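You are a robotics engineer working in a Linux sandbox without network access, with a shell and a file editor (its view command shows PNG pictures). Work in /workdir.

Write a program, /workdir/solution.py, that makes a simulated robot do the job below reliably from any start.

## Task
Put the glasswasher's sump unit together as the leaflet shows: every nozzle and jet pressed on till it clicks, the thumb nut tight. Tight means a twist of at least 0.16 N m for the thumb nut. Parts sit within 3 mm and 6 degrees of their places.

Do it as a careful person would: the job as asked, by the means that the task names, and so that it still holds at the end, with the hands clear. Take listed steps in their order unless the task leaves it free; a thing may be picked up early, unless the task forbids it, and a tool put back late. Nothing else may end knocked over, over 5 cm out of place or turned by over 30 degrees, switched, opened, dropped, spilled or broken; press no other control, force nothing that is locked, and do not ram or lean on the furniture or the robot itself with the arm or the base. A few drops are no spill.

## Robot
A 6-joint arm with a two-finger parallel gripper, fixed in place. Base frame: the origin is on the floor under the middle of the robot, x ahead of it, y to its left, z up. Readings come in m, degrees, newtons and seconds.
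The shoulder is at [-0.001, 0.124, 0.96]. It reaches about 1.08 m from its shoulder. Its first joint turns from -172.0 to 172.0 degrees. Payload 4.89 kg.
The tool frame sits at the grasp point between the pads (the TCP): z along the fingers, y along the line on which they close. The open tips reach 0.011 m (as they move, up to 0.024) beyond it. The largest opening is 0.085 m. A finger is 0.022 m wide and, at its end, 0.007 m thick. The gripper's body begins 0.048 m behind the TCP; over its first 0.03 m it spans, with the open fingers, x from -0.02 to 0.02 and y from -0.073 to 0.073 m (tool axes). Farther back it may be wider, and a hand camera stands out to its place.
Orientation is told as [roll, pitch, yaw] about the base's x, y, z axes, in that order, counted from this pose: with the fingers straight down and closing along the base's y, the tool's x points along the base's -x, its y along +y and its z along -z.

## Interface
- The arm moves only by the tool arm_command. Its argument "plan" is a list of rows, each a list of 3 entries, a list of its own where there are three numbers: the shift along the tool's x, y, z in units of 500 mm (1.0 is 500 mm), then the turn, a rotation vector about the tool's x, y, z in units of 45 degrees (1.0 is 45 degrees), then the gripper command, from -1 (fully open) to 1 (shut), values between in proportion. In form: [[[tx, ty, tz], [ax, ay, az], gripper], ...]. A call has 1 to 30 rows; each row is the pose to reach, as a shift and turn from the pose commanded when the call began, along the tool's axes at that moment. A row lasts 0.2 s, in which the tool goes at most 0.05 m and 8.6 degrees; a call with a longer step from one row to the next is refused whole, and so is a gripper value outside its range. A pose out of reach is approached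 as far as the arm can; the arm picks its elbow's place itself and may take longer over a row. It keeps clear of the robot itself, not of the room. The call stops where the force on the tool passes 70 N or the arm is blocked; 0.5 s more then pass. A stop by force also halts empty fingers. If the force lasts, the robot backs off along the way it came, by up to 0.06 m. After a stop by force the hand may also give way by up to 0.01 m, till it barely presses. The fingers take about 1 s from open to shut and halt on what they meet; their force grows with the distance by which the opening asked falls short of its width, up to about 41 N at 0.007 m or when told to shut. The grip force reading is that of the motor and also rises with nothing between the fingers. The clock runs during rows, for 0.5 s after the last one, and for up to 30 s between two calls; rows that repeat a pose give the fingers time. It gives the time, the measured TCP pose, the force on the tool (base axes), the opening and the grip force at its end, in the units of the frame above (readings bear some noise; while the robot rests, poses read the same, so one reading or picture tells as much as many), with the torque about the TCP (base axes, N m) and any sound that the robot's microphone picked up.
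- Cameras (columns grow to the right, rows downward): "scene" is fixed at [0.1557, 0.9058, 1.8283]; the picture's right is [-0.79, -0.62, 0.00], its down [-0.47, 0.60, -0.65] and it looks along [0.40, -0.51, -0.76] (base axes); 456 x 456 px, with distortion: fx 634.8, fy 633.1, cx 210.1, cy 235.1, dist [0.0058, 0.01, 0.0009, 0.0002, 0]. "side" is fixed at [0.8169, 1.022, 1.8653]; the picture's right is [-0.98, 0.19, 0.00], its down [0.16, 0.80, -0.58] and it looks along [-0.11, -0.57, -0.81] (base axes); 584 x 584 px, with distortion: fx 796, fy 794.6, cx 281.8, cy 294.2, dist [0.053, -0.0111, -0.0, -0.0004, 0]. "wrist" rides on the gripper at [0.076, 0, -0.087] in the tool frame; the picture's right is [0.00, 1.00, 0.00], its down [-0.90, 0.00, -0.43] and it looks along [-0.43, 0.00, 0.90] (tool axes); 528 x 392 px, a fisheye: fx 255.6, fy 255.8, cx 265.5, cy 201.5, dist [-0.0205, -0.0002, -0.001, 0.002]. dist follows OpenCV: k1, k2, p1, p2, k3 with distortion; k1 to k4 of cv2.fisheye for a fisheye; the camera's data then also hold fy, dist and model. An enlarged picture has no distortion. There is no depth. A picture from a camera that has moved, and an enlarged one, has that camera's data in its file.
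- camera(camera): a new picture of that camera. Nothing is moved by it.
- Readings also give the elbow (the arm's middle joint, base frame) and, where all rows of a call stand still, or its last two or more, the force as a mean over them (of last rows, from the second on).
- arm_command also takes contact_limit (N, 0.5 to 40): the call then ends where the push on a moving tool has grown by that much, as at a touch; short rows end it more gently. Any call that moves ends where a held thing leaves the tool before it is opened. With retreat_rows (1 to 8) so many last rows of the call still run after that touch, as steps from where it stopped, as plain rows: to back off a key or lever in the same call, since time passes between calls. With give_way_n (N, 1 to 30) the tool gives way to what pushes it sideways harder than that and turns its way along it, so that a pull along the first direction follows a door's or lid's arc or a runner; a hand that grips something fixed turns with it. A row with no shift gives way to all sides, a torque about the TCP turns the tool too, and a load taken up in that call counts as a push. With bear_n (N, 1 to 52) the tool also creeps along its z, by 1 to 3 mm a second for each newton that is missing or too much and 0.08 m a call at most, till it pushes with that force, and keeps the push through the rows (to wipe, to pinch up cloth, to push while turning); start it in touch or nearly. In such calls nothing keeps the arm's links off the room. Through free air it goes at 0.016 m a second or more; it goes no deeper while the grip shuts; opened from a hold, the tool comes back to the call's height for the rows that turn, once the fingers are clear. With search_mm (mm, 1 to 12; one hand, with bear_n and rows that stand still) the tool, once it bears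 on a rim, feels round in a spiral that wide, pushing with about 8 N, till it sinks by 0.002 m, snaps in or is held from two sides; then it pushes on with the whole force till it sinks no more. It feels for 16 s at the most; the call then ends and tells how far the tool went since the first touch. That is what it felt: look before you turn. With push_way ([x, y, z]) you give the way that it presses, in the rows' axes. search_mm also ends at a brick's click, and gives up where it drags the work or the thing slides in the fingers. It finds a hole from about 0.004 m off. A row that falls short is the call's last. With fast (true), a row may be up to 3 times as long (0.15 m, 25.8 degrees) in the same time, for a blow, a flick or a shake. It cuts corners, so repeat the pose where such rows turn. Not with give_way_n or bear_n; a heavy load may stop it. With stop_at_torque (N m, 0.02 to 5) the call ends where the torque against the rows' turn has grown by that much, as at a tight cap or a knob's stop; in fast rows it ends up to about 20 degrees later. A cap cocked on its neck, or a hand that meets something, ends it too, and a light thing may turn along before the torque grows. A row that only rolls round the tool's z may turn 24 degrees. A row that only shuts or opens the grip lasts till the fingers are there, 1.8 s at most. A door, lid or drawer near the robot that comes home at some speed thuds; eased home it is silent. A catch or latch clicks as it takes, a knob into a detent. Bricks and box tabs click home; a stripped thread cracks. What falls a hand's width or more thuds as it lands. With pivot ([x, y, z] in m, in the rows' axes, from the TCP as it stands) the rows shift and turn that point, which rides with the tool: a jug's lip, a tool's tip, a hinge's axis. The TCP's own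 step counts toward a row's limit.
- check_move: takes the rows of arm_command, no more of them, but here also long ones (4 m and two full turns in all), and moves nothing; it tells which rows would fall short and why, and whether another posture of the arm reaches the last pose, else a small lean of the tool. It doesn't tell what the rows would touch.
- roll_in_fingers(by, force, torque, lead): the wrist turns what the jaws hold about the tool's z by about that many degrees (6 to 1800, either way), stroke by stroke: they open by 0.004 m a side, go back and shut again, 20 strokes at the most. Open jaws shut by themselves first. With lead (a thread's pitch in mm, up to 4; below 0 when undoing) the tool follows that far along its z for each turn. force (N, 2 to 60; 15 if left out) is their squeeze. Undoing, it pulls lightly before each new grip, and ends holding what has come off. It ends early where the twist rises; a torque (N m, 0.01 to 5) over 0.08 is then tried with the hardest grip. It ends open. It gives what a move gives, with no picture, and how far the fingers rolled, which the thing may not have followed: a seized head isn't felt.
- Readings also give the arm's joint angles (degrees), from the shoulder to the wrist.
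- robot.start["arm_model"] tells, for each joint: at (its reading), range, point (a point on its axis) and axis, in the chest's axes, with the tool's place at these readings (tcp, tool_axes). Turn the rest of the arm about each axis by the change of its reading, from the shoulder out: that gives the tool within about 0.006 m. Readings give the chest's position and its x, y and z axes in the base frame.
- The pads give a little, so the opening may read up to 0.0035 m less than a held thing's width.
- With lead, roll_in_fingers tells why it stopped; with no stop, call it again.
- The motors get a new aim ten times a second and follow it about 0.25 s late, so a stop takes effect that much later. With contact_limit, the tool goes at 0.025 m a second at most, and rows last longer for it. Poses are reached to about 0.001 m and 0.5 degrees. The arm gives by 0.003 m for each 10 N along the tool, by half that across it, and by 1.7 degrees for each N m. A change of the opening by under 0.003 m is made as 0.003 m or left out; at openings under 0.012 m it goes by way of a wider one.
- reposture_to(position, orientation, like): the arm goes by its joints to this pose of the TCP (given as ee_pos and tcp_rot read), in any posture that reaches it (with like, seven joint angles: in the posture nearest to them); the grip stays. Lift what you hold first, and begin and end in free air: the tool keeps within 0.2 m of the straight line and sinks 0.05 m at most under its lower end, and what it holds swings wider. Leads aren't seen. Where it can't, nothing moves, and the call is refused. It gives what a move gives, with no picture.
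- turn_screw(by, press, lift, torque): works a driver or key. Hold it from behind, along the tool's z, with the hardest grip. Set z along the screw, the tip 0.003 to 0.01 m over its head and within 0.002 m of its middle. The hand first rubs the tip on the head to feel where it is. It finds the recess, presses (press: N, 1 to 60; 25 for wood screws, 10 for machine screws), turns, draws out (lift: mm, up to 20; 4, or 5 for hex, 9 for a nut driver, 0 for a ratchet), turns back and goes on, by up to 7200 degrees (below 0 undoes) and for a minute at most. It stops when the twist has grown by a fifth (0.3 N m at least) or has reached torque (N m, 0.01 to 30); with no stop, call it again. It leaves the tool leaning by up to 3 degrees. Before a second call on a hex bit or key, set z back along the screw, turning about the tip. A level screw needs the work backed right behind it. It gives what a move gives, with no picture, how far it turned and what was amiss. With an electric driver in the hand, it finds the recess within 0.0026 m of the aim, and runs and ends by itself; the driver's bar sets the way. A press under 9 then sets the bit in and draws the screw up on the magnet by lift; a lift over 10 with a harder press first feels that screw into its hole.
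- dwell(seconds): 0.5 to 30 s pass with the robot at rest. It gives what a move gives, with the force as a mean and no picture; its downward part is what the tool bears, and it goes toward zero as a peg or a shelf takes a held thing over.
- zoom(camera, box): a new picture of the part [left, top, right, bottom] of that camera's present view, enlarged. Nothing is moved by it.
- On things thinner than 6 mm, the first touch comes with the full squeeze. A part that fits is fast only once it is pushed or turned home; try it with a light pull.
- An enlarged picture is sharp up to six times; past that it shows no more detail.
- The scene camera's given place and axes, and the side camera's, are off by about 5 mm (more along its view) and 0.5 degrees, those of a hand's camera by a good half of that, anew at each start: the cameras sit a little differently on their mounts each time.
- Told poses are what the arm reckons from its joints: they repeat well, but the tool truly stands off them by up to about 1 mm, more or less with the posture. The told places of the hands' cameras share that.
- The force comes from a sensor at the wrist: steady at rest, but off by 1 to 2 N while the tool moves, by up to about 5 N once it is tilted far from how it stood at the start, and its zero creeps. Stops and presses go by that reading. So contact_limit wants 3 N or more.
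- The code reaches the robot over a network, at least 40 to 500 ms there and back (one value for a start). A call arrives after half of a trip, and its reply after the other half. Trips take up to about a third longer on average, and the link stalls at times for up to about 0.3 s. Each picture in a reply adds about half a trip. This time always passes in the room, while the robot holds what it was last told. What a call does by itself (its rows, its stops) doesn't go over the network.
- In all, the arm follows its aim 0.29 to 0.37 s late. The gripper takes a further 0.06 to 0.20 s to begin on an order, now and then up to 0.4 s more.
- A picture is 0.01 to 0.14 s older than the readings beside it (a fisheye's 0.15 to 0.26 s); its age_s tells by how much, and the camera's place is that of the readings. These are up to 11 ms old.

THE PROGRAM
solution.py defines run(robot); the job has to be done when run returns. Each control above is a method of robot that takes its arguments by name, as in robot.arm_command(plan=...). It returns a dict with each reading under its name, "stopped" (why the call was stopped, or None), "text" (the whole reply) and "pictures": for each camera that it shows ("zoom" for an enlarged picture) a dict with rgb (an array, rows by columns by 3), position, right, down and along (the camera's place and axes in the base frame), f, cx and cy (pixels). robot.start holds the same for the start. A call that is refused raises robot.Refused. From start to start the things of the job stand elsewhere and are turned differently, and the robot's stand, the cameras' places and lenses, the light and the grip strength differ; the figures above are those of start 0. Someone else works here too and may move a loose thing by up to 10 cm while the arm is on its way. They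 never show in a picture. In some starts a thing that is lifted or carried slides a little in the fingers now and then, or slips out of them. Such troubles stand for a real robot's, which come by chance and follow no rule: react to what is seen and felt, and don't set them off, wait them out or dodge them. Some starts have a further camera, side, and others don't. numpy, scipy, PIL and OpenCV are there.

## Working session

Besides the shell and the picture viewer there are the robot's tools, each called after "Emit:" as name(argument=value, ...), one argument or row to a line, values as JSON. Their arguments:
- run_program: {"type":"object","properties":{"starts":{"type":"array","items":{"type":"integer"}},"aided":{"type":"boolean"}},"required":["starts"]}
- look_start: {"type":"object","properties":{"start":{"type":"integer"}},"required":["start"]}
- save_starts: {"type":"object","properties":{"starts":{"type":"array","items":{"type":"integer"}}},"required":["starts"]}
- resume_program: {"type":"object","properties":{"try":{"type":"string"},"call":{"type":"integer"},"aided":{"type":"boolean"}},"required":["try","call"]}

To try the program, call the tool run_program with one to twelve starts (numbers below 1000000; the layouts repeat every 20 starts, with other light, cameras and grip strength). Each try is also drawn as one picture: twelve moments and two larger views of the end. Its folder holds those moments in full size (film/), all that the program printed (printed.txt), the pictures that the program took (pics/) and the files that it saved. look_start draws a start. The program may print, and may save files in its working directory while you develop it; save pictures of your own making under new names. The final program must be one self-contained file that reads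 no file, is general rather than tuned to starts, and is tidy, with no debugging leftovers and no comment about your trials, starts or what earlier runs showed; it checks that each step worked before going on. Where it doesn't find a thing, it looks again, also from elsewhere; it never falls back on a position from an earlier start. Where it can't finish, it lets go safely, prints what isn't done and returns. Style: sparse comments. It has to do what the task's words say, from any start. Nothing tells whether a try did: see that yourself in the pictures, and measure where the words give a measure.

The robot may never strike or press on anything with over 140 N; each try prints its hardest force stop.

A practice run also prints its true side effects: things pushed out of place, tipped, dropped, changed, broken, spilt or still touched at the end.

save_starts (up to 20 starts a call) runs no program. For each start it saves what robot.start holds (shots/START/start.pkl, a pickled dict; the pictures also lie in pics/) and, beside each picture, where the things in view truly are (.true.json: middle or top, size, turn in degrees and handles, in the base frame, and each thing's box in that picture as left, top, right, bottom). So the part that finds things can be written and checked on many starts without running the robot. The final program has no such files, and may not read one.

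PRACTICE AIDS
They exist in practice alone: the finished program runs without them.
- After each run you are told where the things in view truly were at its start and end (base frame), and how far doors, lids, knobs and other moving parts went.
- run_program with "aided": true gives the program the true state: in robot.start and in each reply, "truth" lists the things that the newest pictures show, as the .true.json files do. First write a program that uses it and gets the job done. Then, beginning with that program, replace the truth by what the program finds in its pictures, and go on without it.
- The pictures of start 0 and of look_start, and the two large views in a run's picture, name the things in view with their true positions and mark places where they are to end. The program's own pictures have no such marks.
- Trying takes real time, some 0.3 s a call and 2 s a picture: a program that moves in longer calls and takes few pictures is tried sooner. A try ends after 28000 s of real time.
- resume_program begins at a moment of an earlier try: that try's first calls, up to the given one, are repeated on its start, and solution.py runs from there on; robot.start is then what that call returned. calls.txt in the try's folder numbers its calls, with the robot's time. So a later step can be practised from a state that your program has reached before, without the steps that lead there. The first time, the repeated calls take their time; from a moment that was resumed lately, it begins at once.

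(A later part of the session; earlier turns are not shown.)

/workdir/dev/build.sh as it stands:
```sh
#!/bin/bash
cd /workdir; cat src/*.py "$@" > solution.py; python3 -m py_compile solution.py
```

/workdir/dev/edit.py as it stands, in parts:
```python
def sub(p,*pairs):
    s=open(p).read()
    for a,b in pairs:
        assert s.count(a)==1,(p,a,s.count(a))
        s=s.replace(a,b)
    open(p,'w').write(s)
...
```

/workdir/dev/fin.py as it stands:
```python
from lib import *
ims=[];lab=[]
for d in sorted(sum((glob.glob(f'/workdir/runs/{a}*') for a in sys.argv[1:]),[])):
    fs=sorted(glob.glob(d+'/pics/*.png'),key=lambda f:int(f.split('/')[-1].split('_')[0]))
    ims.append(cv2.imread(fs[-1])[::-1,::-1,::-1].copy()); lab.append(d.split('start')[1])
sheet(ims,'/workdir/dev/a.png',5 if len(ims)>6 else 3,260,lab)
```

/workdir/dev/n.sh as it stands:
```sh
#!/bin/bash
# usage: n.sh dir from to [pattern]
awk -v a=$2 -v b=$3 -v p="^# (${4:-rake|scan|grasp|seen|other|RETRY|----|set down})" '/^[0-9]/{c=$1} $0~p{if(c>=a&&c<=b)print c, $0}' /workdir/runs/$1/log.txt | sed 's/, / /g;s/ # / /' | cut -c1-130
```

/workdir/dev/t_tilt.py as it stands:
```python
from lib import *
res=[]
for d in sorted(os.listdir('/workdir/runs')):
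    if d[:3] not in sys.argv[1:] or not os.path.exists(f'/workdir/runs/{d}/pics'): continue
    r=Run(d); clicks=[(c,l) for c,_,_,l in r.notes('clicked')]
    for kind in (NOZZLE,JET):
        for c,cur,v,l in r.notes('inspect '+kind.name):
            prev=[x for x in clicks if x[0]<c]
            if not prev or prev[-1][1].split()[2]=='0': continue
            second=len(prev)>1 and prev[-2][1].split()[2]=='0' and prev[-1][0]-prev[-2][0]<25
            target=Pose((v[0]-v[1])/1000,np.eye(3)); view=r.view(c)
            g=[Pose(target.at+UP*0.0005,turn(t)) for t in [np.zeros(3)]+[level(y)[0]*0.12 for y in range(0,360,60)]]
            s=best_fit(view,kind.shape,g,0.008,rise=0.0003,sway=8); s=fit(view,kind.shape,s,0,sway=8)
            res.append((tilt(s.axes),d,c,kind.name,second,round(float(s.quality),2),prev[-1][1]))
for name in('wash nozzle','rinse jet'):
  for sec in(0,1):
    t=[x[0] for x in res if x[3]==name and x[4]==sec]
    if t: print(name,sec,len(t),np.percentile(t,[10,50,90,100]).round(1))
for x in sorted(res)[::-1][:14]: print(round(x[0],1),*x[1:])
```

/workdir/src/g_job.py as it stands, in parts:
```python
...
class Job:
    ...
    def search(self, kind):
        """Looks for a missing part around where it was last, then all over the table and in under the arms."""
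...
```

View /workdir/dev/a.png

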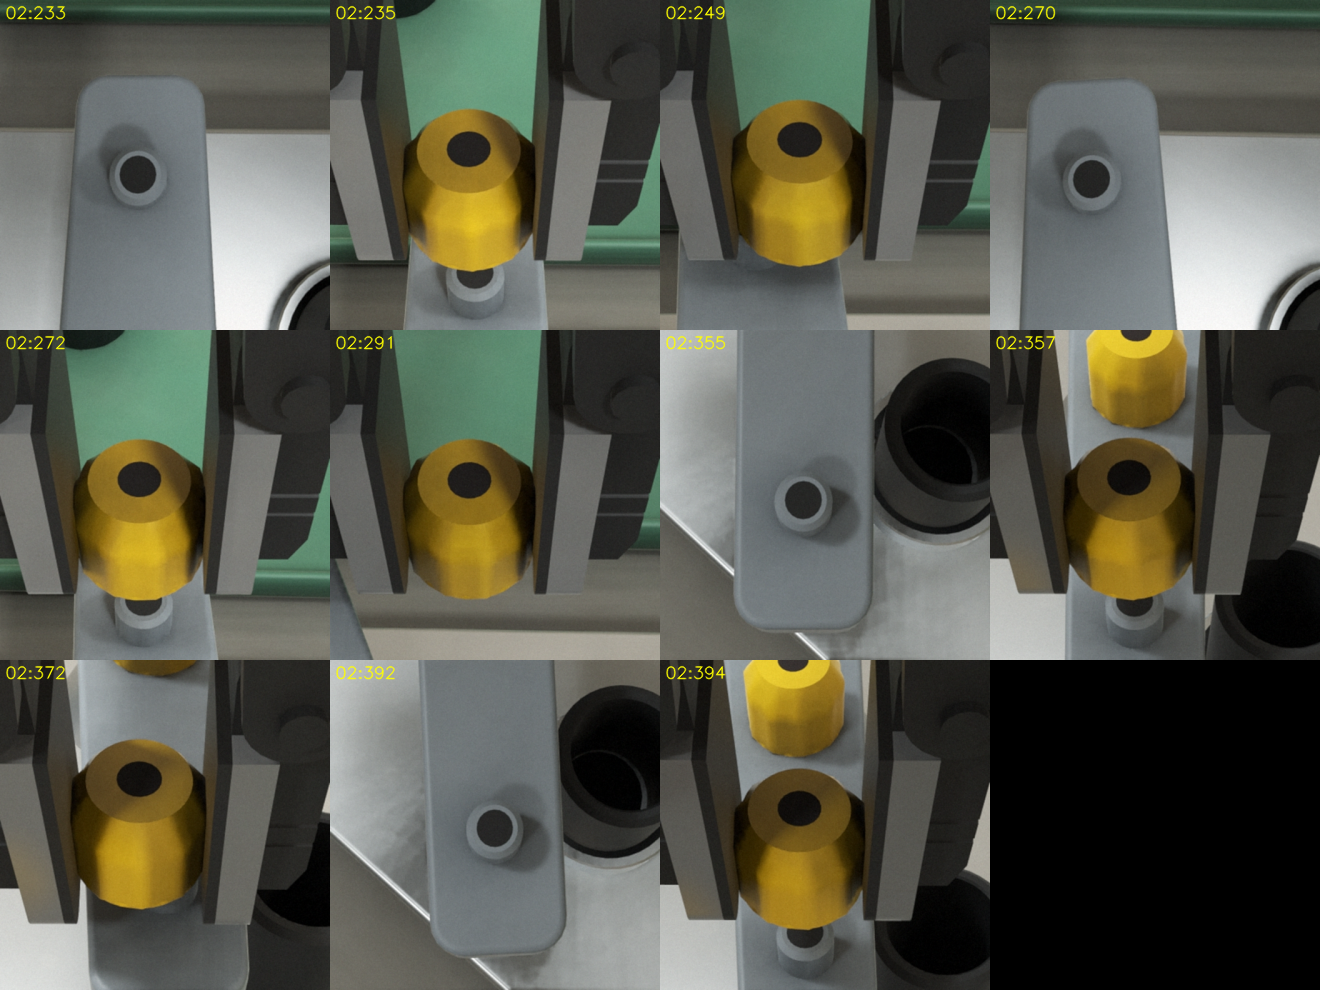

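```bash
cd /workdir && for d in runs/04[56]* runs/056* runs/059*; do n=$(grep -c '^# clicked' $d/log.txt); z=$(grep '^# depth' $d/log.txt | awk '{printf "%s ",$3}'); m=$(grep '^# mount' $d/log.txt | python3 -c "
import sys,re
l=sys.stdin.read(); v=eval(re.search(r'\[.*\]',l)[0]); print([round(x*1000,1) for x in v])"); echo "$(basename $d) $n $m | $z"; done; cat src/f_arm.py; grep -n "Seat\b\|LEAFLET\|PRESS\|DRIFT" src/[a-e]*.py
```

```text
045_start79 8 [0.4, 1.0, 4.5, -0.2, 0.5, -3.2] | 
045_start81 8 [-0.5, 2.0, 5.5, -1.9, -2.7, -3.9] | 
045_start82 8 [-0.9, -0.8, 5.9, -0.4, -2.9, 2.6] | 
045_start83 8 [3.0, -2.6, -1.7, -2.5, -2.5, -4.4] | 
045_start84 9 [-1.1, -2.0, -1.5, -1.1, -7.3, 0.1] | -1.1 
045_start85 8 [2.3, -0.5, -2.6, 0.6, -2.9, -3.0] | 
046_start86 8 [0.8, -1.9, 0.5, -2.9, -2.3, -0.6] | 
046_start87 8 [-0.2, 0.3, 4.5, 0.5, 1.5, -2.2] | 
046_start88 8 [-1.7, 1.8, 1.9, 2.1, -2.1, -4.7] | 
046_start89 8 [-0.5, -1.7, -1.7, -3.8, 1.3, -5.3] | 
046_start90 8 [1.3, 2.0, -3.5, 1.8, 4.3, -0.9] | 
046_start91 9 [1.7, -1.1, -0.4, 1.7, 2.4, 4.9] | 6.5 
046_start92 8 [-0.0, 1.7, 0.9, 7.0, -2.6, -0.6] | 
046_start93 8 [-1.4, -2.4, 0.8, 1.9, -0.9, 5.5] | 
056_start100 8 [3.5, -3.1, -0.4, 4.5, 0.3, -2.1] | 
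056_start101 8 [1.3, 0.2, 1.0, -3.3, -2.3, -1.2] | 
056_start94 8 [-0.1, -2.2, -3.8, -0.5, 4.1, -0.6] | 
056_start95 9 [0.6, -2.4, 1.5, 3.3, -6.8, -2.3] | 0.7 
056_start96 8 [-0.0, 1.1, 2.3, 5.8, 1.7, 2.1] | 
056_start97 8 [-1.8, -4.4, 0.6, -4.4, 2.0, 1.4] | 
056_start98 8 [-0.7, -1.6, -4.9, 0.3, -1.1, -4.1] | 
056_start99 4 [0.4, -2.8, -0.1, 1.4, 3.5, -1.6] | 3.2 5.7 
059_start102 11 [-2.8, 2.2, 4.0, -0.8, 2.6, -1.3] | -2.7 9.2 -0.6 
059_start103 8 [1.5, -1.6, -0.9, 4.1, -2.5, -6.7] | 
059_start104 10 [-0.1, -2.8, 5.9, 2.8, -1.5, 4.3] | 4.2 
059_start105 8 [-2.5, -2.5, -0.9, 2.1, -4.8, -2.6] | 
059_start106 8 [0.6, 1.3, 1.8, 1.1, 6.0, -4.3] | 
059_start107 8 [-2.4, -0.8, 5.6, 0.6, -1.5, 1.4] | 
059_start92 8 [-0.0, 1.9, 0.7, 6.6, -2.3, -0.4] | 
059_start99 5 [0.2, -2.6, 0.2, -0.9, 2.4, 0.5] | 3.8 5.7 
WIDEST = 0.085
PALM = 0.048
HOUSING = 0.048
STIFFNESS = 10 / 0.003
DRIFT = 0.1
CALIBRATION = [(90, 0, 0.03, 0.17), (90, 0, 0, 0.035), (90, 0, 0.076, 0.035), (0, 0, 0.076, 0.035), (0, -22, 0.02, 0.04),
               (0, 20, 0.02, 0.04), (0, 0, 0, 0.035), (-90, 0, 0, 0.035), (-90, 0, 0.076, 0.035), (-90, 0, 0.03, 0.17)]


def tip_reach(opening):
    """How far the fingertips stand beyond the TCP; they swing on links."""
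    return np.sqrt(0.0571 ** 2 - (opening / 2 - 0.0053) ** 2) - 0.0326


def hand_points(opening):
    """Points on the hull of fingers, gripper and camera, in tool axes."""
    tip, y = tip_reach(opening), opening / 2
    half = [(x, y + out, tip) for x in np.linspace(-0.011, 0.011, 7) for out in (0, 0.0035, 0.007)]
    half += [(x, y + out, tip - back) for x in (-0.011, 0, 0.011)
             for out, back in np.array([(10, 3), (13, 6), (13, 9), (13, 12), (14, 16), (14, 20), (16, 35)]) * MM]
    half += [(x, out, z) for x in (-0.018, 0.018) for out, z in (
        (y + 0.032, tip - 0.044), ((y + 0.105) / 2, -0.05), (0.073, -0.08), (0.02, -PALM))]
    half += [(x, 0.016, z) for x in (-0.054, 0.07, 0.099) for z in (-0.083, -0.118)]
    half += [(0.04 * np.cos(a), 0.04 * np.sin(a), z) for a in np.linspace(0, np.pi, 5) for z in (-0.1, -0.18)]
    return np.vstack([half, np.multiply(half, [1, -1, 1])])


def leeway(points):
    """The room that points of the hand need beyond their own: more the farther they are from the fingertips."""
    return np.clip(-0.12 * points[:, 2], 0, 0.012)


def ahead(hand, offset):
    """The hand, shifted away from its camera's side, to its left, and up."""
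    return Pose(hand.at + level(heading(hand.axes[:, 1]) - 90) @ offset, hand.axes)


class Arm:
    """Moves the hand to poses in the base frame and takes pictures with its camera; held is posed in tool axes."""

    def __init__(self, robot):
        self.robot = robot
        self.reading = robot.start
        self.aim = self.pose()
        self.opening, self.clicks, self.held = WIDEST, 0, None
        self.mount = np.zeros(6)
        self.lens = View(robot.start["pictures"]["wrist"])
        self.lens.eye = (self.lens.eye - self.aim.at) @ self.aim.axes
        self.lens.axes = self.lens.axes @ self.aim.axes
        model = robot.start["arm_model"]
        points, across = np.array([*model["point"], model["tcp"]]), np.array(model["axis"][1])
        self.base = points[0] + robot.start["chest position"]
        self.offset, self.wrist_offset = (points[6] - points[0]) @ across, (points[5] - points[4]) @ across
        self.upper_arm, self.forearm = (np.linalg.norm(np.cross(points[i + 1] - points[i], across)) for i in (2, 3))
        self.wrist_length, self.hand_length = (abs((points[7] - points[5]) @ model["axis"][i]) for i in (5, 6))

    def pose(self):
        rotation = Rotation.from_euler("xyz", self.reading["tcp_rot"], degrees=True)
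        return Pose(np.array(self.reading["ee_pos"]), rotation.as_matrix() @ hand_axes(0))

    def force(self):
        return np.array(self.reading["contact_force"])

    def width(self):
        return self.reading["gripper_width"]

    def twist(self, pose):
        """The hand's yaw, counted from the direction in which the arm reaches out."""
        out = pose.at - self.base
        swing = heading(out) - np.degrees(np.arcsin(min(self.offset / np.hypot(*out[:2]), 1)))
        return wrap(heading(pose.axes[:, 1]) - 90 - swing)

    def joints(self, pose):
        """The middles of the wrist's three housings, or None where the pose is out of reach or cramps the wrist."""
        wrist, fingers = pose.point([0, 0, -self.hand_length]), pose.axes[:, 2]
        out = wrist - self.base
        if np.hypot(*out[:2]) < 2 * self.offset or abs(self.twist(pose)) > 160:
            return None
        outward, across, _ = level(heading(out) - np.degrees(np.arcsin(self.offset / np.hypot(*out[:2])))).T
        second = wrist - self.wrist_length * unit(np.cross(fingers, across))
        stretch = np.linalg.norm(np.cross(second - self.base, across)) / (self.upper_arm + self.forearm)
        if not 0.2 < stretch < 0.988 or abs(fingers @ across) > 0.87 or fingers @ (outward + across) < -0.97:
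            return None
        return np.array([wrist, second + 0.02 * across, second - (self.wrist_offset + 0.04) * across])

    def call(self, control, **arguments):
        try:
            reply = control(**arguments)
        except self.robot.Refused as refusal:
            raise Retry(f"the robot refused: {refusal}") from refusal
        self.clicks += any(sound in str(reply.get("heard")) for sound in ("snap", "click"))
        return reply

    def command(self, poses, **limits):
        """Runs through the poses, one to a row; tells whether it got to the last."""
        grip = float(np.clip(1 - 2 * self.opening / WIDEST, -1, 1))
        for first in range(0, len(poses), 30):
            rows = poses[first:first + 30]
            plan = [[((p.at - self.aim.at) @ self.aim.axes / 0.5).tolist(),
                     (Rotation.from_matrix(self.aim.axes.T @ p.axes).as_rotvec(degrees=True) / 45).tolist(), grip]
                    for p in rows]
            self.reading = self.call(self.robot.arm_command, plan=plan, **limits)
            self.aim, now = rows[-1], self.pose()
            give = 0.007 + 2 * np.linalg.norm(self.force()) / STIFFNESS
            if self.held and self.width() < 0.003:
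                kind, self.held, self.aim = self.held.kind, None, now
                raise Slipped(f"the {kind.name} slipped out of the fingers")
            if self.reading["stopped"] or np.linalg.norm(now.at - self.aim.at) > give:
                self.aim = now
                return False
        return True

    def rows(self, stops, step):
        poses = [self.aim]
        for stop in stops:
            start = poses[-1]
            degrees = np.degrees(Rotation.from_matrix(stop.axes @ start.axes.T).magnitude())
            count = int(max(np.linalg.norm(stop.at - start.at) / step, degrees / 8) + 0.999)
            poses += [start.towards(stop, k / count) for k in range(1, count + 1)]
        return poses[1:] or [stops[-1]]

    def move(self, *stops, step=0.04, rest=1, **limits):
        return self.command(self.rows(stops, step) + [stops[-1]] * rest, **limits)

    def settle(self, pose, within=0.0007):
        """Moves the free hand there, and corrects the aim, as the robot never tells its commanded pose."""
        foot = self.held.pose.at if self.held else np.zeros(3)
        for k in range(12):
            if not self.move(*[pose.raised(0.002)] * bool(k), pose, step=0.008):
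                raise Retry("the hand was held up")
            now = self.pose()
            self.aim = pose.towards(now, 0.5)
            skew = Rotation.from_matrix(now.axes @ pose.axes.T).magnitude()
            if apart(now.point(foot), pose.point(foot)) < within and np.degrees(skew) < 0.6:
                break
        note("settle", k, apart(now.point(foot), pose.point(foot)))

    def lower(self, pose, limit=4, step=0.002):
        """Goes down to the pose, or till the push has grown by limit; tells how far above it the hand is."""
        if not self.move(pose.at_height(self.aim.at[2]), pose, step=step, contact_limit=limit):
            if "row's line" in self.reading["text"]:
                self.aim = pose.at_height(self.aim.at[2])
        return self.pose().at[2] - pose.at[2]

    def jaws(self, opening):
        self.opening = float(np.clip(opening, 0, WIDEST))
        self.command([self.aim])

    def screw(self, torque):
        """Turns the nut between the fingers on for a while; tells whether its twist rose to the torque."""
        self.reading = self.call(self.robot.roll_in_fingers, by=1800, force=20, torque=torque, lead=THREAD_PITCH / MM)
        self.aim, self.opening = self.pose(), self.width()
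        return "rose to the torque" in self.reading["text"]

    def picture(self, camera):
        return self.call(self.robot.camera, camera=camera)["pictures"][camera]

    def look(self, point, radius):
        """An enlarged picture of the ball with that radius around the point."""
        now = self.pose()
        point = (point - now.at) @ now.axes
        size = np.array(self.lens.rgb.shape[1::-1])
        angle = np.arctan(radius / np.linalg.norm(point - self.lens.eye))
        half = int(np.clip(self.lens.focal[0] * angle, size[0] / 12, size[1] / 2))
        middle = np.clip(self.lens.project(point), half, size - half).astype(int)
        box = [*(middle - half).tolist(), *(middle + half).tolist()]
        return View(self.call(self.robot.zoom, camera="wrist", box=box)["pictures"]["zoom"], self.mount)

    def with_eye_at(self, eye, axes):
        return Pose(eye - axes @ self.lens.eye, axes)


src/b_shapes.py:89:LEAFLET_HALF, LEAFLET_SLOPE = (0.15, 0.21), 52
src/b_shapes.py:144:class Seat:
src/b_shapes.py:160:    return Seat(kind, None, UP * height, SPINDLE_TOP - height, SPINDLE, **more)
src/b_shapes.py:164:    return [Seat(kind, arm, np.array([arm.pegs[k] * MM, 0, height]), 0.008, [arm.shape[k + 1]], proud=0.008,
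src/b_shapes.py:168:LEAFLET = [Seat(PIPE, None, PIPE_SEAT + UP * SOCKET_FLOOR, 0.014, PIPE_SOCKET),
src/b_shapes.py:169:           Seat(FILTER, None, FILTER_SEAT + UP * SOCKET_FLOOR, 0.014, FILTER_SOCKET),
src/b_shapes.py:170:           Seat(STRAINER, FILTER, UP * 0.012, 0.024, FILTER.shape),
src/b_shapes.py:180:SEATING_PRESS, HARDEST_PRESS = 20, 52
src/e_room.py:92:    edge = np.linspace(-1, 1, 24)[:, None] * [0, LEAFLET_HALF[1], 0]
src/e_room.py:100:        axes = level(yaw) @ place.axes @ turn([0, -np.radians(LEAFLET_SLOPE), 0])
src/e_room.py:110:    return [Block(sheet.shifted([LEAFLET_HALF[0], 0, 0]), LEAFLET_HALF, 0.005)] if sheet.quality > 0.4 else []
```

```bash
cd /workdir && for d in runs/0[2-5]*; do [ -f $d/log.txt ] && awk -v d=$(basename $d) '/^# left/{l=$3} /^# depth/{dep=$3; w=1} /^# inspect/{if(w){print d, "left", l, "depth", dep, $4, $5; w=0}} /^# RETRY/{if(w){print d,"left", l, "depth",dep,"RETRY"; w=0}}' $d/log.txt; done | cut -c1-70 | sort -k5 -n | tail -45; for d in runs/04[56]* runs/056* runs/059*; do awk '/^# left/{l=$3} /^# ----/{k=$NF} /^# clicked/{print k, l, $3}' $d/log.txt; done | awk '$3==1{print $1, int($2+10.5)-10}' | sort -k1,1 -k2n | uniq -c
```

```text
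059_start102 left 0.5 depth -2.7 RETRY
025_start49 left 1.7 depth -2.3 RETRY
025_start42 left 1.5 depth -1.6 RETRY
031_start68 left 1.1 depth -1.6 RETRY
030_start56 left 1.0 depth -1.4 RETRY
045_start84 left 0.5 depth -1.1 RETRY
025_start42 left 2.1 depth -1.0 RETRY
031_start64 left 1.4 depth -1.0 RETRY
025_start49 left 1.3 depth -0.9 RETRY
031_start60 left 1.5 depth -0.8 RETRY
043_start74 left 0.8 depth -0.8 RETRY
027_start47 left 1.2 depth -0.7 RETRY
031_start67 left 0.2 depth -0.7 RETRY
025_start42 left 0.9 depth -0.6 RETRY
031_start66 left 0.6 depth -0.6 RETRY
042_start49 left 0.4 depth -0.6 RETRY
059_start102 left 1.2 depth -0.6 RETRY
025_start49 left 1.1 depth -0.4 RETRY
025_start42 left 0.5 depth -0.1 RETRY
031_start64 left 3.1 depth 0.1 RETRY
042_start61 left 1.0 depth 0.3 RETRY
025_start49 left 1.1 depth 0.5 RETRY
056_start95 left 1.0 depth 0.7 RETRY
031_start67 left 0.9 depth 0.8 RETRY
025_start42 left 1.5 depth 0.9 RETRY
025_start42 left 1.3 depth 1.1 RETRY
031_start67 left 0.7 depth 1.1 RETRY
025_start42 left 1.3 depth 1.3 RETRY
025_start49 left 1.3 depth 1.4 RETRY
031_start63 left -0.9 depth 1.5 RETRY
031_start60 left 0.8 depth 2.0 nozzle q=0.15
056_start99 left 3.9 depth 3.2 nozzle q=0.74
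043_start74 left 3.6 depth 3.4 nozzle q=0.72
043_start71 left 4.4 depth 3.6 nozzle q=0.75
059_start99 left 4.3 depth 3.8 nozzle q=0.74
059_start104 left -0.4 depth 4.2 RETRY
031_start68 left 0.9 depth 5.2 RETRY
056_start99 left -0.0 depth 5.7 nozzle q=0.43
059_start99 left 0.2 depth 5.7 nozzle q=0.75
025_start46 left 0.2 depth 5.9 nozzle q=0.57
046_start91 left -0.2 depth 6.5 nozzle q=0.39
031_start68 left 3.5 depth 6.7 nozzle q=0.68
059_start102 left -1.5 depth 9.2 nozzle q=0.17
043_start72 left -2.0 depth 10.0 nozzle q=0.19
031_start67 left -1.1 depth 72.5 nozzle q=0.09
     25 jet -2
     83 jet -1
      2 jet 0
      2 jet 3
      4 nozzle -1
     21 nozzle 0
     23 nozzle 1
      5 nozzle 2
     14 nozzle 3
     31 nozzle 4
      4 nozzle 5
     13 nozzle 6
      2 nozzle 7
```

```bash
cd /workdir/dev && python3 -c "
from edit import *
sub('../src/g_job.py',('0.0027 < depth < seat.mouth + 0.002','0.0027 < depth < seat.mouth'))" && cd .. && grep -n "0.0027" src/g_job.py && dev/build.sh dev/x_debug.py && grep -n "def unmatched" -A6 solution.py
```

```text
676:            if not 0.0027 < depth < seat.mouth or tilt((arm.pose() @ arm.held.pose).axes) > 12:
811:def unmatched(parts, others):
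812-    return [part for part in parts if all(apart(part.middle(), other.middle()) > 0.011 for other in others)]
813-
814-
815-def spot(view, room, around, radius):
816-    """The loose parts that stand upright within radius of a point on the table."""
817-    top, found = TopView(view, around, radius), []
```

Emit:
run_program(
  starts=[99,108,109,110,111,112,113,114],
)

```text
start 99: the program ran to its end; ended at 1121 s after 592 calls; force stops 0; side effects: none; picture: runs/060_start99/film.png
truly, at the start (base frame, m): sump plate middle [0.603, -0.256, 0.799], turned -136.0 degrees; fine filter middle [0.517, -0.508, 0.744], turned -135.0 degrees; scrap strainer middle [0.465, -0.561, 0.746], turned -135.0 degrees; overflow pipe middle [0.288, -0.595, 0.745], turned -114.0 degrees; bearing ring middle [0.827, -0.18, 0.736], turned -135.0 degrees; wash arm middle [0.862, -0.025, 0.739], turned 135.0 degrees; spacer bush middle [0.473, -0.151, 0.728], turned 103.0 degrees; rinse arm middle [0.814, -0.073, 0.737], turned 135.0 degrees; bearing ring middle [0.774, -0.127, 0.736], turned -135.0 degrees; wash nozzle middle [0.52, -0.707, 0.728], turned 88.0 degrees; wash nozzle middle [0.162, -0.452, 0.728], turned 126.0 degrees; wash nozzle middle [0.391, -0.23, 0.728], turned 43.0 degrees; wash nozzle middle [0.245, -0.455, 0.734], turned 145.0 degrees; rinse jet middle [0.675, -0.393, 0.728], turned -30.0 degrees; rinse jet middle [0.726, -0.411, 0.728], turned -27.0 degrees; rinse jet middle [0.278, -0.428, 0.734], turned 133.0 degrees
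truly, at the end (base frame, m): sump plate middle [0.603, -0.256, 0.799], turned -136.0 degrees; fine filter middle [0.63, -0.162, 0.76], turned -100.0 degrees; scrap strainer middle [0.63, -0.161, 0.774], turned -101.0 degrees; overflow pipe middle [0.507, -0.279, 0.767], turned -70.0 degrees; bearing ring middle [0.603, -0.256, 0.862], turned -141.0 degrees; wash arm middle [0.603, -0.256, 0.813], turned 44.0 degrees; spacer bush middle [0.603, -0.256, 0.832], turned 107.0 degrees; rinse arm middle [0.603, -0.256, 0.851], turned 134.0 degrees; bearing ring middle [0.603, -0.256, 0.797], turned -153.0 degrees; wash nozzle middle [0.521, -0.336, 0.826], turned 26.0 degrees; wash nozzle middle [0.686, -0.176, 0.826], turned -115.0 degrees; wash nozzle middle [0.56, -0.297, 0.826], turned -42.0 degrees; wash nozzle middle [0.647, -0.214, 0.826], turned -91.0 degrees; rinse jet middle [0.642, -0.295, 0.862], turned -35.0 degrees; rinse jet middle [0.565, -0.217, 0.862], turned -53.0 degrees; rinse jet middle [0.527, -0.179, 0.862], turned 139.0 degrees
Trying again: the fingers didn't get the fine filter

start 108: the program ran to its end; ended at 987 s after 500 calls; force stops 0; side effects: none; picture: runs/060_start108/film.png
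truly, at the start (base frame, m): sump plate middle [0.686, -0.402, 0.799], turned -135.0 degrees; fine filter middle [0.592, -0.634, 0.744], turned -135.0 degrees; scrap strainer middle [0.633, -0.833, 0.74], turned 164.0 degrees; overflow pipe middle [0.377, -0.768, 0.745], turned 26.0 degrees; bearing ring middle [0.891, -0.313, 0.736], turned -135.0 degrees; wash arm middle [0.925, -0.158, 0.739], turned 135.0 degrees; spacer bush middle [0.726, -0.179, 0.734], turned -85.0 degrees; rinse arm middle [0.877, -0.206, 0.737], turned 135.0 degrees; bearing ring middle [0.838, -0.26, 0.736], turned -135.0 degrees; wash nozzle middle [0.742, -0.555, 0.728], turned -130.0 degrees; wash nozzle middle [0.626, -0.244, 0.728], turned 69.0 degrees; wash nozzle middle [0.451, -0.378, 0.728], turned 8.0 degrees; wash nozzle middle [0.297, -0.719, 0.728], turned 11.0 degrees; rinse jet middle [0.817, -0.477, 0.728], turned -2.0 degrees; rinse jet middle [0.422, -0.404, 0.728], turned -36.0 degrees; rinse jet middle [0.242, -0.654, 0.728], turned 50.0 degrees
truly, at the end (base frame, m): sump plate middle [0.686, -0.402, 0.799], turned -135.0 degrees; fine filter middle [0.71, -0.306, 0.76], turned -89.0 degrees; scrap strainer middle [0.709, -0.306, 0.774], turned -170.0 degrees; overflow pipe middle [0.59, -0.427, 0.767], turned 61.0 degrees; bearing ring middle [0.686, -0.402, 0.862], turned -139.0 degrees; wash arm middle [0.685, -0.402, 0.813], turned 45.0 degrees; spacer bush middle [0.685, -0.402, 0.832], turned -90.0 degrees; rinse arm middle [0.686, -0.402, 0.851], turned 136.0 degrees; bearing ring middle [0.685, -0.402, 0.797], turned -151.0 degrees; wash nozzle middle [0.643, -0.444, 0.826], turned 145.0 degrees; wash nozzle middle [0.728, -0.359, 0.826], turned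 153.0 degrees; wash nozzle middle [0.604, -0.483, 0.826], turned -7.0 degrees; wash nozzle middle [0.766, -0.32, 0.826], turned 143.0 degrees; rinse jet middle [0.725, -0.44, 0.862], turned 4.0 degrees; rinse jet middle [0.608, -0.326, 0.862], turned -20.0 degrees; rinse jet middle [0.763, -0.477, 0.862], turned 96.0 degrees

start 109: the program ran to its end; ended at 1015 s after 488 calls; force stops 0; side effects: none; picture: runs/060_start109/film.png
truly, at the start (base frame, m): sump plate middle [0.664, 0.045, 0.799], turned -90.0 degrees; fine filter middle [0.775, -0.194, 0.744], turned -90.0 degrees; scrap strainer middle [0.753, -0.424, 0.74], turned 83.0 degrees; overflow pipe middle [0.955, -0.311, 0.745], turned 18.0 degrees; bearing ring middle [0.759, 0.258, 0.736], turned -95.0 degrees; wash arm middle [0.685, 0.398, 0.739], turned 175.0 degrees; spacer bush middle [0.511, 0.092, 0.728], turned -160.0 degrees; rinse arm middle [0.679, 0.33, 0.737], turned 175.0 degrees; bearing ring middle [0.684, 0.264, 0.736], turned -95.0 degrees; wash nozzle middle [0.491, -0.308, 0.728], turned 23.0 degrees; wash nozzle middle [0.542, -0.156, 0.734], turned 45.0 degrees; wash nozzle middle [0.568, -0.401, 0.728], turned -168.0 degrees; wash nozzle middle [0.624, -0.436, 0.728], turned 36.0 degrees; rinse jet middle [0.492, -0.09, 0.728], turned 68.0 degrees; rinse jet middle [0.522, -0.011, 0.728], turned 103.0 degrees; rinse jet middle [0.546, -0.208, 0.734], turned -71.0 degrees
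truly, at the end (base frame, m): sump plate middle [0.664, 0.044, 0.799], turned -90.0 degrees; fine filter middle [0.614, 0.129, 0.76], turned -79.0 degrees; scrap strainer middle [0.613, 0.13, 0.774], turned 133.0 degrees; overflow pipe middle [0.614, -0.041, 0.767], turned 28.0 degrees; bearing ring middle [0.664, 0.045, 0.862], turned -105.0 degrees; wash arm middle [0.663, 0.045, 0.813], turned 90.0 degrees; spacer bush middle [0.664, 0.044, 0.832], turned -170.0 degrees; rinse arm middle [0.664, 0.045, 0.851], turned -180.0 degrees; bearing ring middle [0.664, 0.045, 0.797], turned -121.0 degrees; wash nozzle middle [0.663, 0.105, 0.826], turned 113.0 degrees; wash nozzle middle [0.664, -0.015, 0.826], turned 6.0 degrees; wash nozzle middle [0.664, -0.07, 0.826], turned -177.0 degrees; wash nozzle middle [0.662, 0.16, 0.826], turned 21.0 degrees; rinse jet middle [0.719, 0.046, 0.862], turned 89.0 degrees; rinse jet middle [0.609, 0.045, 0.862], turned -177.0 degrees; rinse jet middle [0.556, 0.044, 0.862], turned -70.0 degrees

start 110: the program ran to its end; ended at 1001 s after 507 calls; force stops 0; side effects: none; picture: runs/060_start110/film.png
truly, at the start (base frame, m): sump plate middle [0.667, 0.084, 0.799], turned -90.0 degrees; fine filter middle [0.775, -0.144, 0.744], turned -90.0 degrees; scrap strainer middle [0.775, -0.218, 0.746], turned -90.0 degrees; overflow pipe middle [0.683, -0.376, 0.745], turned -101.0 degrees; bearing ring middle [0.757, 0.307, 0.736], turned -93.0 degrees; wash arm middle [0.679, 0.446, 0.739], turned 177.0 degrees; spacer bush middle [0.504, 0.106, 0.728], turned 157.0 degrees; rinse arm middle [0.676, 0.378, 0.737], turned 177.0 degrees; bearing ring middle [0.682, 0.311, 0.736], turned -93.0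 degrees; wash nozzle middle [0.49, -0.182, 0.728], turned -117.0 degrees; wash nozzle middle [0.48, -0.243, 0.728], turned 130.0 degrees; wash nozzle middle [0.629, -0.359, 0.728], turned -16.0 degrees; wash nozzle middle [0.908, -0.297, 0.728], turned 38.0 degrees; rinse jet middle [0.849, 0.119, 0.728], turned -96.0 degrees; rinse jet middle [0.493, 0.047, 0.728], turned -114.0 degrees; rinse jet middle [0.591, -0.378, 0.728], turned -57.0 degrees
truly, at the end (base frame, m): sump plate middle [0.667, 0.084, 0.799], turned -90.0 degrees; fine filter middle [0.618, 0.168, 0.76], turned -60.0 degrees; scrap strainer middle [0.618, 0.168, 0.774], turned -70.0 degrees; overflow pipe middle [0.617, 0.0, 0.767], turned -61.0 degrees; bearing ring middle [0.667, 0.084, 0.862], turned -103.0 degrees; wash arm middle [0.666, 0.084, 0.813], turned 90.0 degrees; spacer bush middle [0.666, 0.084, 0.832], turned 157.0 degrees; rinse arm middle [0.667, 0.084, 0.851], turned -180.0 degrees; bearing ring middle [0.667, 0.083, 0.797], turned -112.0 degrees; wash nozzle middle [0.666, 0.024, 0.826], turned 162.0 degrees; wash nozzle middle [0.667, 0.144, 0.826], turned -141.0 degrees; wash nozzle middle [0.666, -0.031, 0.826], turned -60.0 degrees; wash nozzle middle [0.667, 0.199, 0.826], turned 166.0 degrees; rinse jet middle [0.722, 0.084, 0.862], turned -84.0 degrees; rinse jet middle [0.612, 0.083, 0.862], turned -104.0 degrees; rinse jet middle [0.775, 0.085, 0.862], turned -2.0 degrees

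start 111: the program ran to its end; ended at 992 s after 530 calls; force stops 0; side effects: none; picture: runs/060_start111/film.png
truly, at the start (base frame, m): sump plate middle [0.617, 0.134, 0.799], turned -90.0 degrees; fine filter middle [0.725, -0.094, 0.744], turned -90.0 degrees; scrap strainer middle [0.785, 0.105, 0.74], turned 66.0 degrees; overflow pipe middle [0.719, -0.232, 0.751], turned -90.0 degrees; bearing ring middle [0.708, 0.343, 0.736], turned -90.0 degrees; wash arm middle [0.622, 0.477, 0.739], turned -180.0 degrees; spacer bush middle [0.754, 0.355, 0.734], turned 18.0 degrees; rinse arm middle [0.623, 0.409, 0.737], turned -180.0 degrees; bearing ring middle [0.633, 0.343, 0.736], turned -90.0 degrees; wash nozzle middle [0.43, -0.09, 0.728], turned 154.0 degrees; wash nozzle middle [0.588, -0.358, 0.728], turned -99.0 degrees; wash nozzle middle [0.841, -0.23, 0.728], turned -16.0 degrees; wash nozzle middle [0.436, -0.275, 0.728], turned -15.0 degrees; rinse jet middle [0.443, -0.187, 0.728], turned 116.0 degrees; rinse jet middle [0.482, -0.009, 0.728], turned 79.0 degrees; rinse jet middle [0.432, 0.039, 0.728], turned 8.0 degrees
truly, at the end (base frame, m): sump plate middle [0.617, 0.134, 0.799], turned -90.0 degrees; fine filter middle [0.567, 0.219, 0.76], turned -46.0 degrees; scrap strainer middle [0.567, 0.22, 0.774], turned 71.0 degrees; overflow pipe middle [0.567, 0.049, 0.767], turned -90.0 degrees; bearing ring middle [0.617, 0.133, 0.862], turned -100.0 degrees; wash arm middle [0.616, 0.134, 0.813], turned 91.0 degrees; spacer bush middle [0.616, 0.134, 0.832], turned 7.0 degrees; rinse arm middle [0.617, 0.133, 0.851], turned 180.0 degrees; bearing ring middle [0.616, 0.134, 0.797], turned -89.0 degrees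; wash nozzle middle [0.617, 0.074, 0.826], turned 66.0 degrees; wash nozzle middle [0.615, 0.249, 0.826], turned -159.0 degrees; wash nozzle middle [0.616, 0.194, 0.826], turned 55.0 degrees; wash nozzle middle [0.617, 0.019, 0.826], turned 75.0 degrees; rinse jet middle [0.509, 0.134, 0.862], turned 114.0 degrees; rinse jet middle [0.562, 0.134, 0.862], turned 99.0 degrees; rinse jet middle [0.672, 0.133, 0.862], turned -3.0 degrees
Trying again: the wash nozzle isn't where it was
Trying again: the wash nozzle missed its peg

start 112: the program ran to its end; ended at 1052 s after 452 calls; force stops 0; side effects: none; picture: runs/060_start112/film.png
truly, at the start (base frame, m): sump plate middle [0.567, 0.234, 0.799], turned -90.0 degrees; fine filter middle [0.675, 0.006, 0.744], turned -90.0 degrees; scrap strainer middle [0.675, -0.068, 0.746], turned -90.0 degrees; overflow pipe middle [0.669, -0.132, 0.751], turned -90.0 degrees; bearing ring middle [0.672, 0.455, 0.736], turned -91.0 degrees; wash arm middle [0.59, 0.59, 0.739], turned 179.0 degrees; spacer bush middle [0.723, 0.265, 0.728], turned -166.0 degrees; rinse arm middle [0.589, 0.522, 0.737], turned 179.0 degrees; bearing ring middle [0.597, 0.456, 0.736], turned -91.0 degrees; wash nozzle middle [0.784, -0.102, 0.728], turned 163.0 degrees; wash nozzle middle [0.655, -0.23, 0.728], turned -92.0 degrees; wash nozzle middle [0.419, 0.25, 0.728], turned 26.0 degrees; wash nozzle middle [0.618, -0.215, 0.728], turned 76.0 degrees; rinse jet middle [0.394, 0.009, 0.728], turned 5.0 degrees; rinse jet middle [0.384, 0.049, 0.728], turned 115.0 degrees; rinse jet middle [0.415, 0.184, 0.728], turned 25.0 degrees
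truly, at the end (base frame, m): sump plate middle [0.567, 0.234, 0.799], turned -90.0 degrees; fine filter middle [0.518, 0.319, 0.76], turned -60.0 degrees; scrap strainer middle [0.518, 0.319, 0.774], turned -50.0 degrees; overflow pipe middle [0.517, 0.149, 0.767], turned -59.0 degrees; bearing ring middle [0.567, 0.234, 0.862], turned -90.0 degrees; wash arm middle [0.566, 0.234, 0.813], turned 90.0 degrees; spacer bush middle [0.566, 0.234, 0.832], turned -165.0 degrees; rinse arm middle [0.566, 0.234, 0.851], turned 180.0 degrees; bearing ring middle [0.566, 0.234, 0.797], turned -91.0 degrees; wash nozzle middle [0.566, 0.294, 0.826], turned 174.0 degrees; wash nozzle middle [0.566, 0.349, 0.826], turned 33.0 degrees; wash nozzle middle [0.567, 0.174, 0.826], turned -73.0 degrees; wash nozzle middle [0.567, 0.119, 0.826], turned 37.0 degrees; rinse jet middle [0.458, 0.234, 0.862], turned 5.0 degrees; rinse jet middle [0.621, 0.234, 0.862], turned 163.0 degrees; rinse jet middle [0.511, 0.234, 0.862], turned 114.0 degrees

start 113: the program ran to its end; ended at 995 s after 529 calls; force stops 0; side effects: none; picture: runs/060_start113/film.png
truly, at the start (base frame, m): sump plate middle [0.556, -0.051, 0.799], turned -90.0 degrees; fine filter middle [0.675, -0.294, 0.744], turned -90.0 degrees; scrap strainer middle [0.614, -0.539, 0.74], turned -111.0 degrees; overflow pipe middle [0.399, -0.333, 0.745], turned 154.0 degrees; bearing ring middle [0.687, 0.166, 0.736], turned -88.0 degrees; wash arm middle [0.596, 0.296, 0.739], turned -178.0 degrees; spacer bush middle [0.473, 0.128, 0.734], turned -131.0 degrees; rinse arm middle [0.599, 0.228, 0.737], turned -178.0 degrees; bearing ring middle [0.612, 0.162, 0.736], turned -88.0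 degrees; wash nozzle middle [0.745, -0.003, 0.728], turned 157.0 degrees; wash nozzle middle [0.742, -0.088, 0.728], turned -104.0 degrees; wash nozzle middle [0.414, -0.185, 0.728], turned -19.0 degrees; wash nozzle middle [0.79, -0.5, 0.728], turned -42.0 degrees; rinse jet middle [0.835, -0.354, 0.728], turned 163.0 degrees; rinse jet middle [0.383, -0.096, 0.728], turned 79.0 degrees; rinse jet middle [0.458, -0.433, 0.734], turned 17.0 degrees
truly, at the end (base frame, m): sump plate middle [0.556, -0.051, 0.799], turned -90.0 degrees; fine filter middle [0.506, 0.034, 0.76], turned -70.0 degrees; scrap strainer middle [0.505, 0.034, 0.774], turned -71.0 degrees; overflow pipe middle [0.506, -0.136, 0.767], turned -175.0 degrees; bearing ring middle [0.556, -0.051, 0.862], turned -106.0 degrees; wash arm middle [0.555, -0.051, 0.813], turned 90.0 degrees; spacer bush middle [0.555, -0.051, 0.832], turned -151.0 degrees; rinse arm middle [0.555, -0.051, 0.851], turned -180.0 degrees; bearing ring middle [0.555, -0.051, 0.797], turned -107.0 degrees; wash nozzle middle [0.556, -0.166, 0.826], turned 80.0 degrees; wash nozzle middle [0.556, -0.111, 0.826], turned 174.0 degrees; wash nozzle middle [0.555, 0.009, 0.826], turned 71.0 degrees; wash nozzle middle [0.555, 0.064, 0.826], turned -81.0 degrees; rinse jet middle [0.447, -0.051, 0.862], turned -125.0 degrees; rinse jet middle [0.5, -0.051, 0.862], turned 90.0 degrees; rinse jet middle [0.61, -0.051, 0.862], turned 38.0 degrees
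Trying again: the wash nozzle missed its peg
Trying again: the seat of the wash nozzle isn't where it was

start 114: the program ran to its end; ended at 1055 s after 454 calls; force stops 0; side effects: none; picture: runs/060_start114/film.png
truly, at the start (base frame, m): sump plate middle [0.748, 0.194, 0.799], turned -93.0 degrees; fine filter middle [0.875, -0.044, 0.744], turned -90.0 degrees; scrap strainer middle [0.974, -0.258, 0.74], turned 1.0 degrees; overflow pipe middle [0.684, -0.268, 0.745], turned -95.0 degrees; bearing ring middle [0.868, 0.409, 0.736], turned -91.0 degrees; wash arm middle [0.786, 0.545, 0.739], turned 179.0 degrees; spacer bush middle [0.91, 0.292, 0.728], turned -48.0 degrees; rinse arm middle [0.785, 0.477, 0.737], turned 179.0 degrees; bearing ring middle [0.793, 0.41, 0.736], turned -91.0 degrees; wash nozzle middle [0.65, -0.084, 0.734], turned 92.0 degrees; wash nozzle middle [0.593, -0.043, 0.728], turned -65.0 degrees; wash nozzle middle [0.58, -0.088, 0.728], turned 89.0 degrees; wash nozzle middle [0.648, -0.147, 0.734], turned 100.0 degrees; rinse jet middle [0.608, 0.305, 0.728], turned 151.0 degrees; rinse jet middle [0.944, 0.169, 0.728], turned -145.0 degrees; rinse jet middle [0.59, -0.127, 0.728], turned 20.0 degrees
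truly, at the end (base frame, m): sump plate middle [0.748, 0.194, 0.799], turned -93.0 degrees; fine filter middle [0.703, 0.282, 0.76], turned -54.0 degrees; scrap strainer middle [0.704, 0.282, 0.774], turned 48.0 degrees; overflow pipe middle [0.693, 0.112, 0.767], turned -49.0 degrees; bearing ring middle [0.748, 0.194, 0.862], turned -99.0 degrees; wash arm middle [0.747, 0.194, 0.813], turned 87.0 degrees; spacer bush middle [0.747, 0.194, 0.832], turned -50.0 degrees; rinse arm middle [0.748, 0.194, 0.851], turned 177.0 degrees; bearing ring middle [0.748, 0.194, 0.797], turned -100.0 degrees; wash nozzle middle [0.75, 0.254, 0.826], turned 178.0 degrees; wash nozzle middle [0.744, 0.134, 0.826], turned -138.0 degrees; wash nozzle middle [0.741, 0.079, 0.826], turned 53.0 degrees; wash nozzle middle [0.753, 0.309, 0.826], turned -172.0 degrees; rinse jet middle [0.693, 0.197, 0.862], turned 139.0 degrees; rinse jet middle [0.803, 0.191, 0.862], turned -177.0 degrees; rinse jet middle [0.64, 0.199, 0.862], turned 17.0 degrees
```

```bash
cd /workdir; python3 dev/sum.py 060; cd dev; python3 t_tilt.py 060 | tail -12; python3 fin.py 060
```

```text
== 060_start108 342:nut proud 0.0; 500:askew [-0.0 -0.4] 
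== 060_start109 366:nut proud 0.0; 488:askew [-0.1 -0.0] 
== 060_start110 243:noclick; 373:nut proud 0.2; 507:askew [0.2 -0.5] 
== 060_start111 151:seen(nozzle 0.0 [4.6 3.0 -0.0]); 151:!wash nozzle isn't where it was; 260:noclick; 262:held(nozzle 0.71 [-1.1 -0.5 -6.3] [1.2 -0.1 0.0]); 262:depth -0.6; 263:!wash nozzle missed its peg; 377:nut proud -0.3; 514:askew [-0.3 0.9]; 530:askew [-0.5 0.3] 
== 060_start112 328:nut proud 0.0; 342:held(jet 0.68 [3.0 -0.6 -2.9] [0.2 2.3 0.0]); 452:askew [-0.2 0.2] 
== 060_start113 217:noclick; 219:held(nozzle 0.72 [0.7 0.1 -1.0] [-2.8 3.4 0.0]); 219:depth -0.1; 220:!wash nozzle missed its peg; 223:seat(nozzle 0.28 [11.2 1.6 0.0]); 223:!seat of the wash nozzle isn't where it was; 381:nut proud -0.2; 529:askew [-0.1 -0.1] 
== 060_start114 41:held(pipe 0.45 [-0.6 0.1 -0.2] [-0.1 0.3 0.1]); 45:left11.7; 329:nut proud 0.5; 454:askew [0.3 0.5] 
== 060_start99 54:!fingers didn't get the fine filter; 214:noclick; 216:held(nozzle 0.66 [1.1 0.1 -5.3] [0.5 5.5 0.0]); 216:depth 2.9; 288:noclick; 415:nut proud 0.0; 576:askew [-0.0 -1.3]; 592:askew [0.1 -0.3] 
1.6 060_start111 443 rinse jet False 0.63 # clicked 1 -0.6
1.3 060_start108 217 wash nozzle False 0.63 # clicked 1 -0.1
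1.2 060_start114 184 wash nozzle False 0.7 # clicked 1 0.3
1.2 060_start113 307 wash nozzle False 0.74 # clicked 1 -1.6
1.0 060_start109 486 rinse jet False 0.66 # clicked 1 -1.8
1.0 060_start99 340 wash nozzle False 0.7 # clicked 1 0.3
0.9 060_start114 452 rinse jet False 0.78 # clicked 1 -2.0
0.9 060_start109 424 rinse jet False 0.72 # clicked 1 -0.3
0.9 060_start112 358 rinse jet False 0.61 # clicked 1 -0.6
0.9 060_start99 534 rinse jet False 0.66 # clicked 1 -1.9
0.9 060_start108 431 rinse jet False 0.76 # clicked 1 -0.2
0.9 060_start108 401 rinse jet False 0.63 # clicked 1 -0.2
```

View /workdir/dev/a.png

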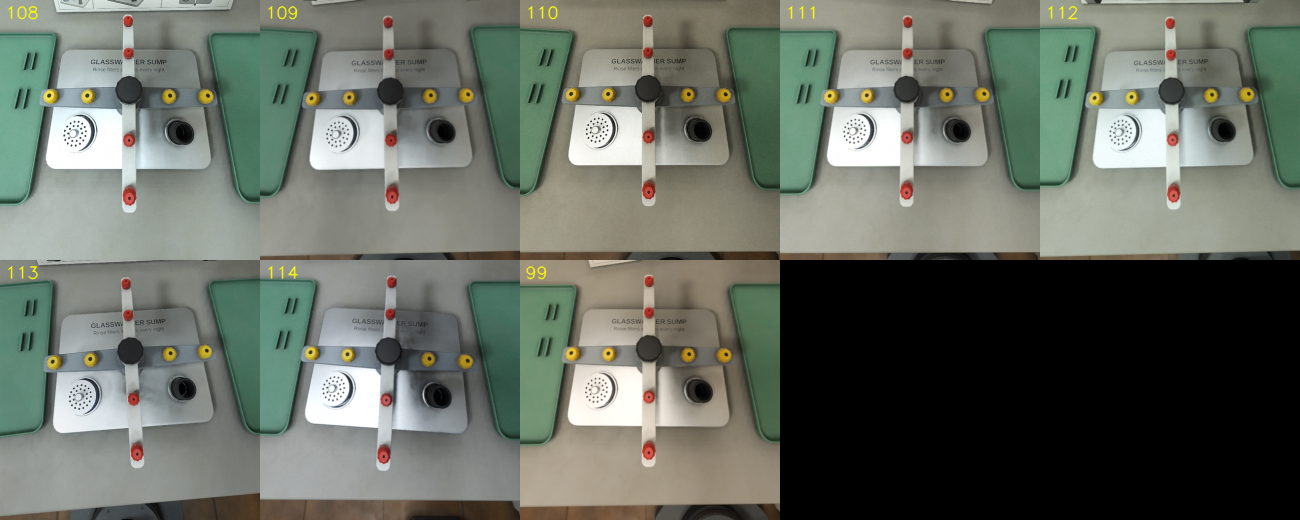

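```bash
cd /workdir && cp -r src dev/src_v7; dev/n.sh 060_start110 200 260 'clicked|inspect|left|----'; dev/n.sh 060_start99 200 300 'clicked|inspect|left|----'; for d in runs/060*; do echo $d $(grep -o 'heard: [a-z ,A-Z]*' $d/log.txt | sort | uniq -c | tr '\n' ';'); done
```

```text
214 left 0.3
221 clicked 1 -0.6
228 inspect wash nozzle q=0.68 at=[666.8 -31.3 818.7] d=[-0.7 0.0 0.1] r=[4.2 0.7 -0.0]
243 clicked 0 1.3
247 inspect wash nozzle q=0.67 at=[667.8 -30.6 818.6] d=[1.0 0.7 -0.0] r=[-0.5 -0.2 0.0]
247 ---- wash nozzle
259 ---- wash nozzle
202 left 3.8
214 clicked 0 -0.3
221 inspect wash nozzle q=0.78 at=[645.6 -214.4 822.3] d=[-0.7 -0.2 3.9] r=[-4.4 3.4 0.2]
229 clicked 1 0.3
233 inspect wash nozzle q=0.69 at=[645.4 -214.6 818.4] d=[-0.7 -0.7 -0.1] r=[-0.4 0.1 -0.0]
233 ---- wash nozzle
244 ---- wash nozzle
261 left 0.2
267 clicked 1 -0.2
274 inspect wash nozzle q=0.60 at=[520.5 -336.0 818.6] d=[-0.2 0.1 0.1] r=[2.5 -2.7 -0.0]
288 clicked 0 1.0
292 inspect wash nozzle q=0.58 at=[521.4 -335.0 818.4] d=[0.8 0.9 -0.1] r=[-0.1 0.3 0.0]
292 ---- wash nozzle
runs/060_start108 8 heard: snap;
runs/060_start109 8 heard: snap;
runs/060_start110 8 heard: snap;
runs/060_start111 8 heard: snap;
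runs/060_start112 8 heard: snap;
runs/060_start113 8 heard: snap;
runs/060_start114 8 heard: snap;
runs/060_start99 8 heard: snap;
```

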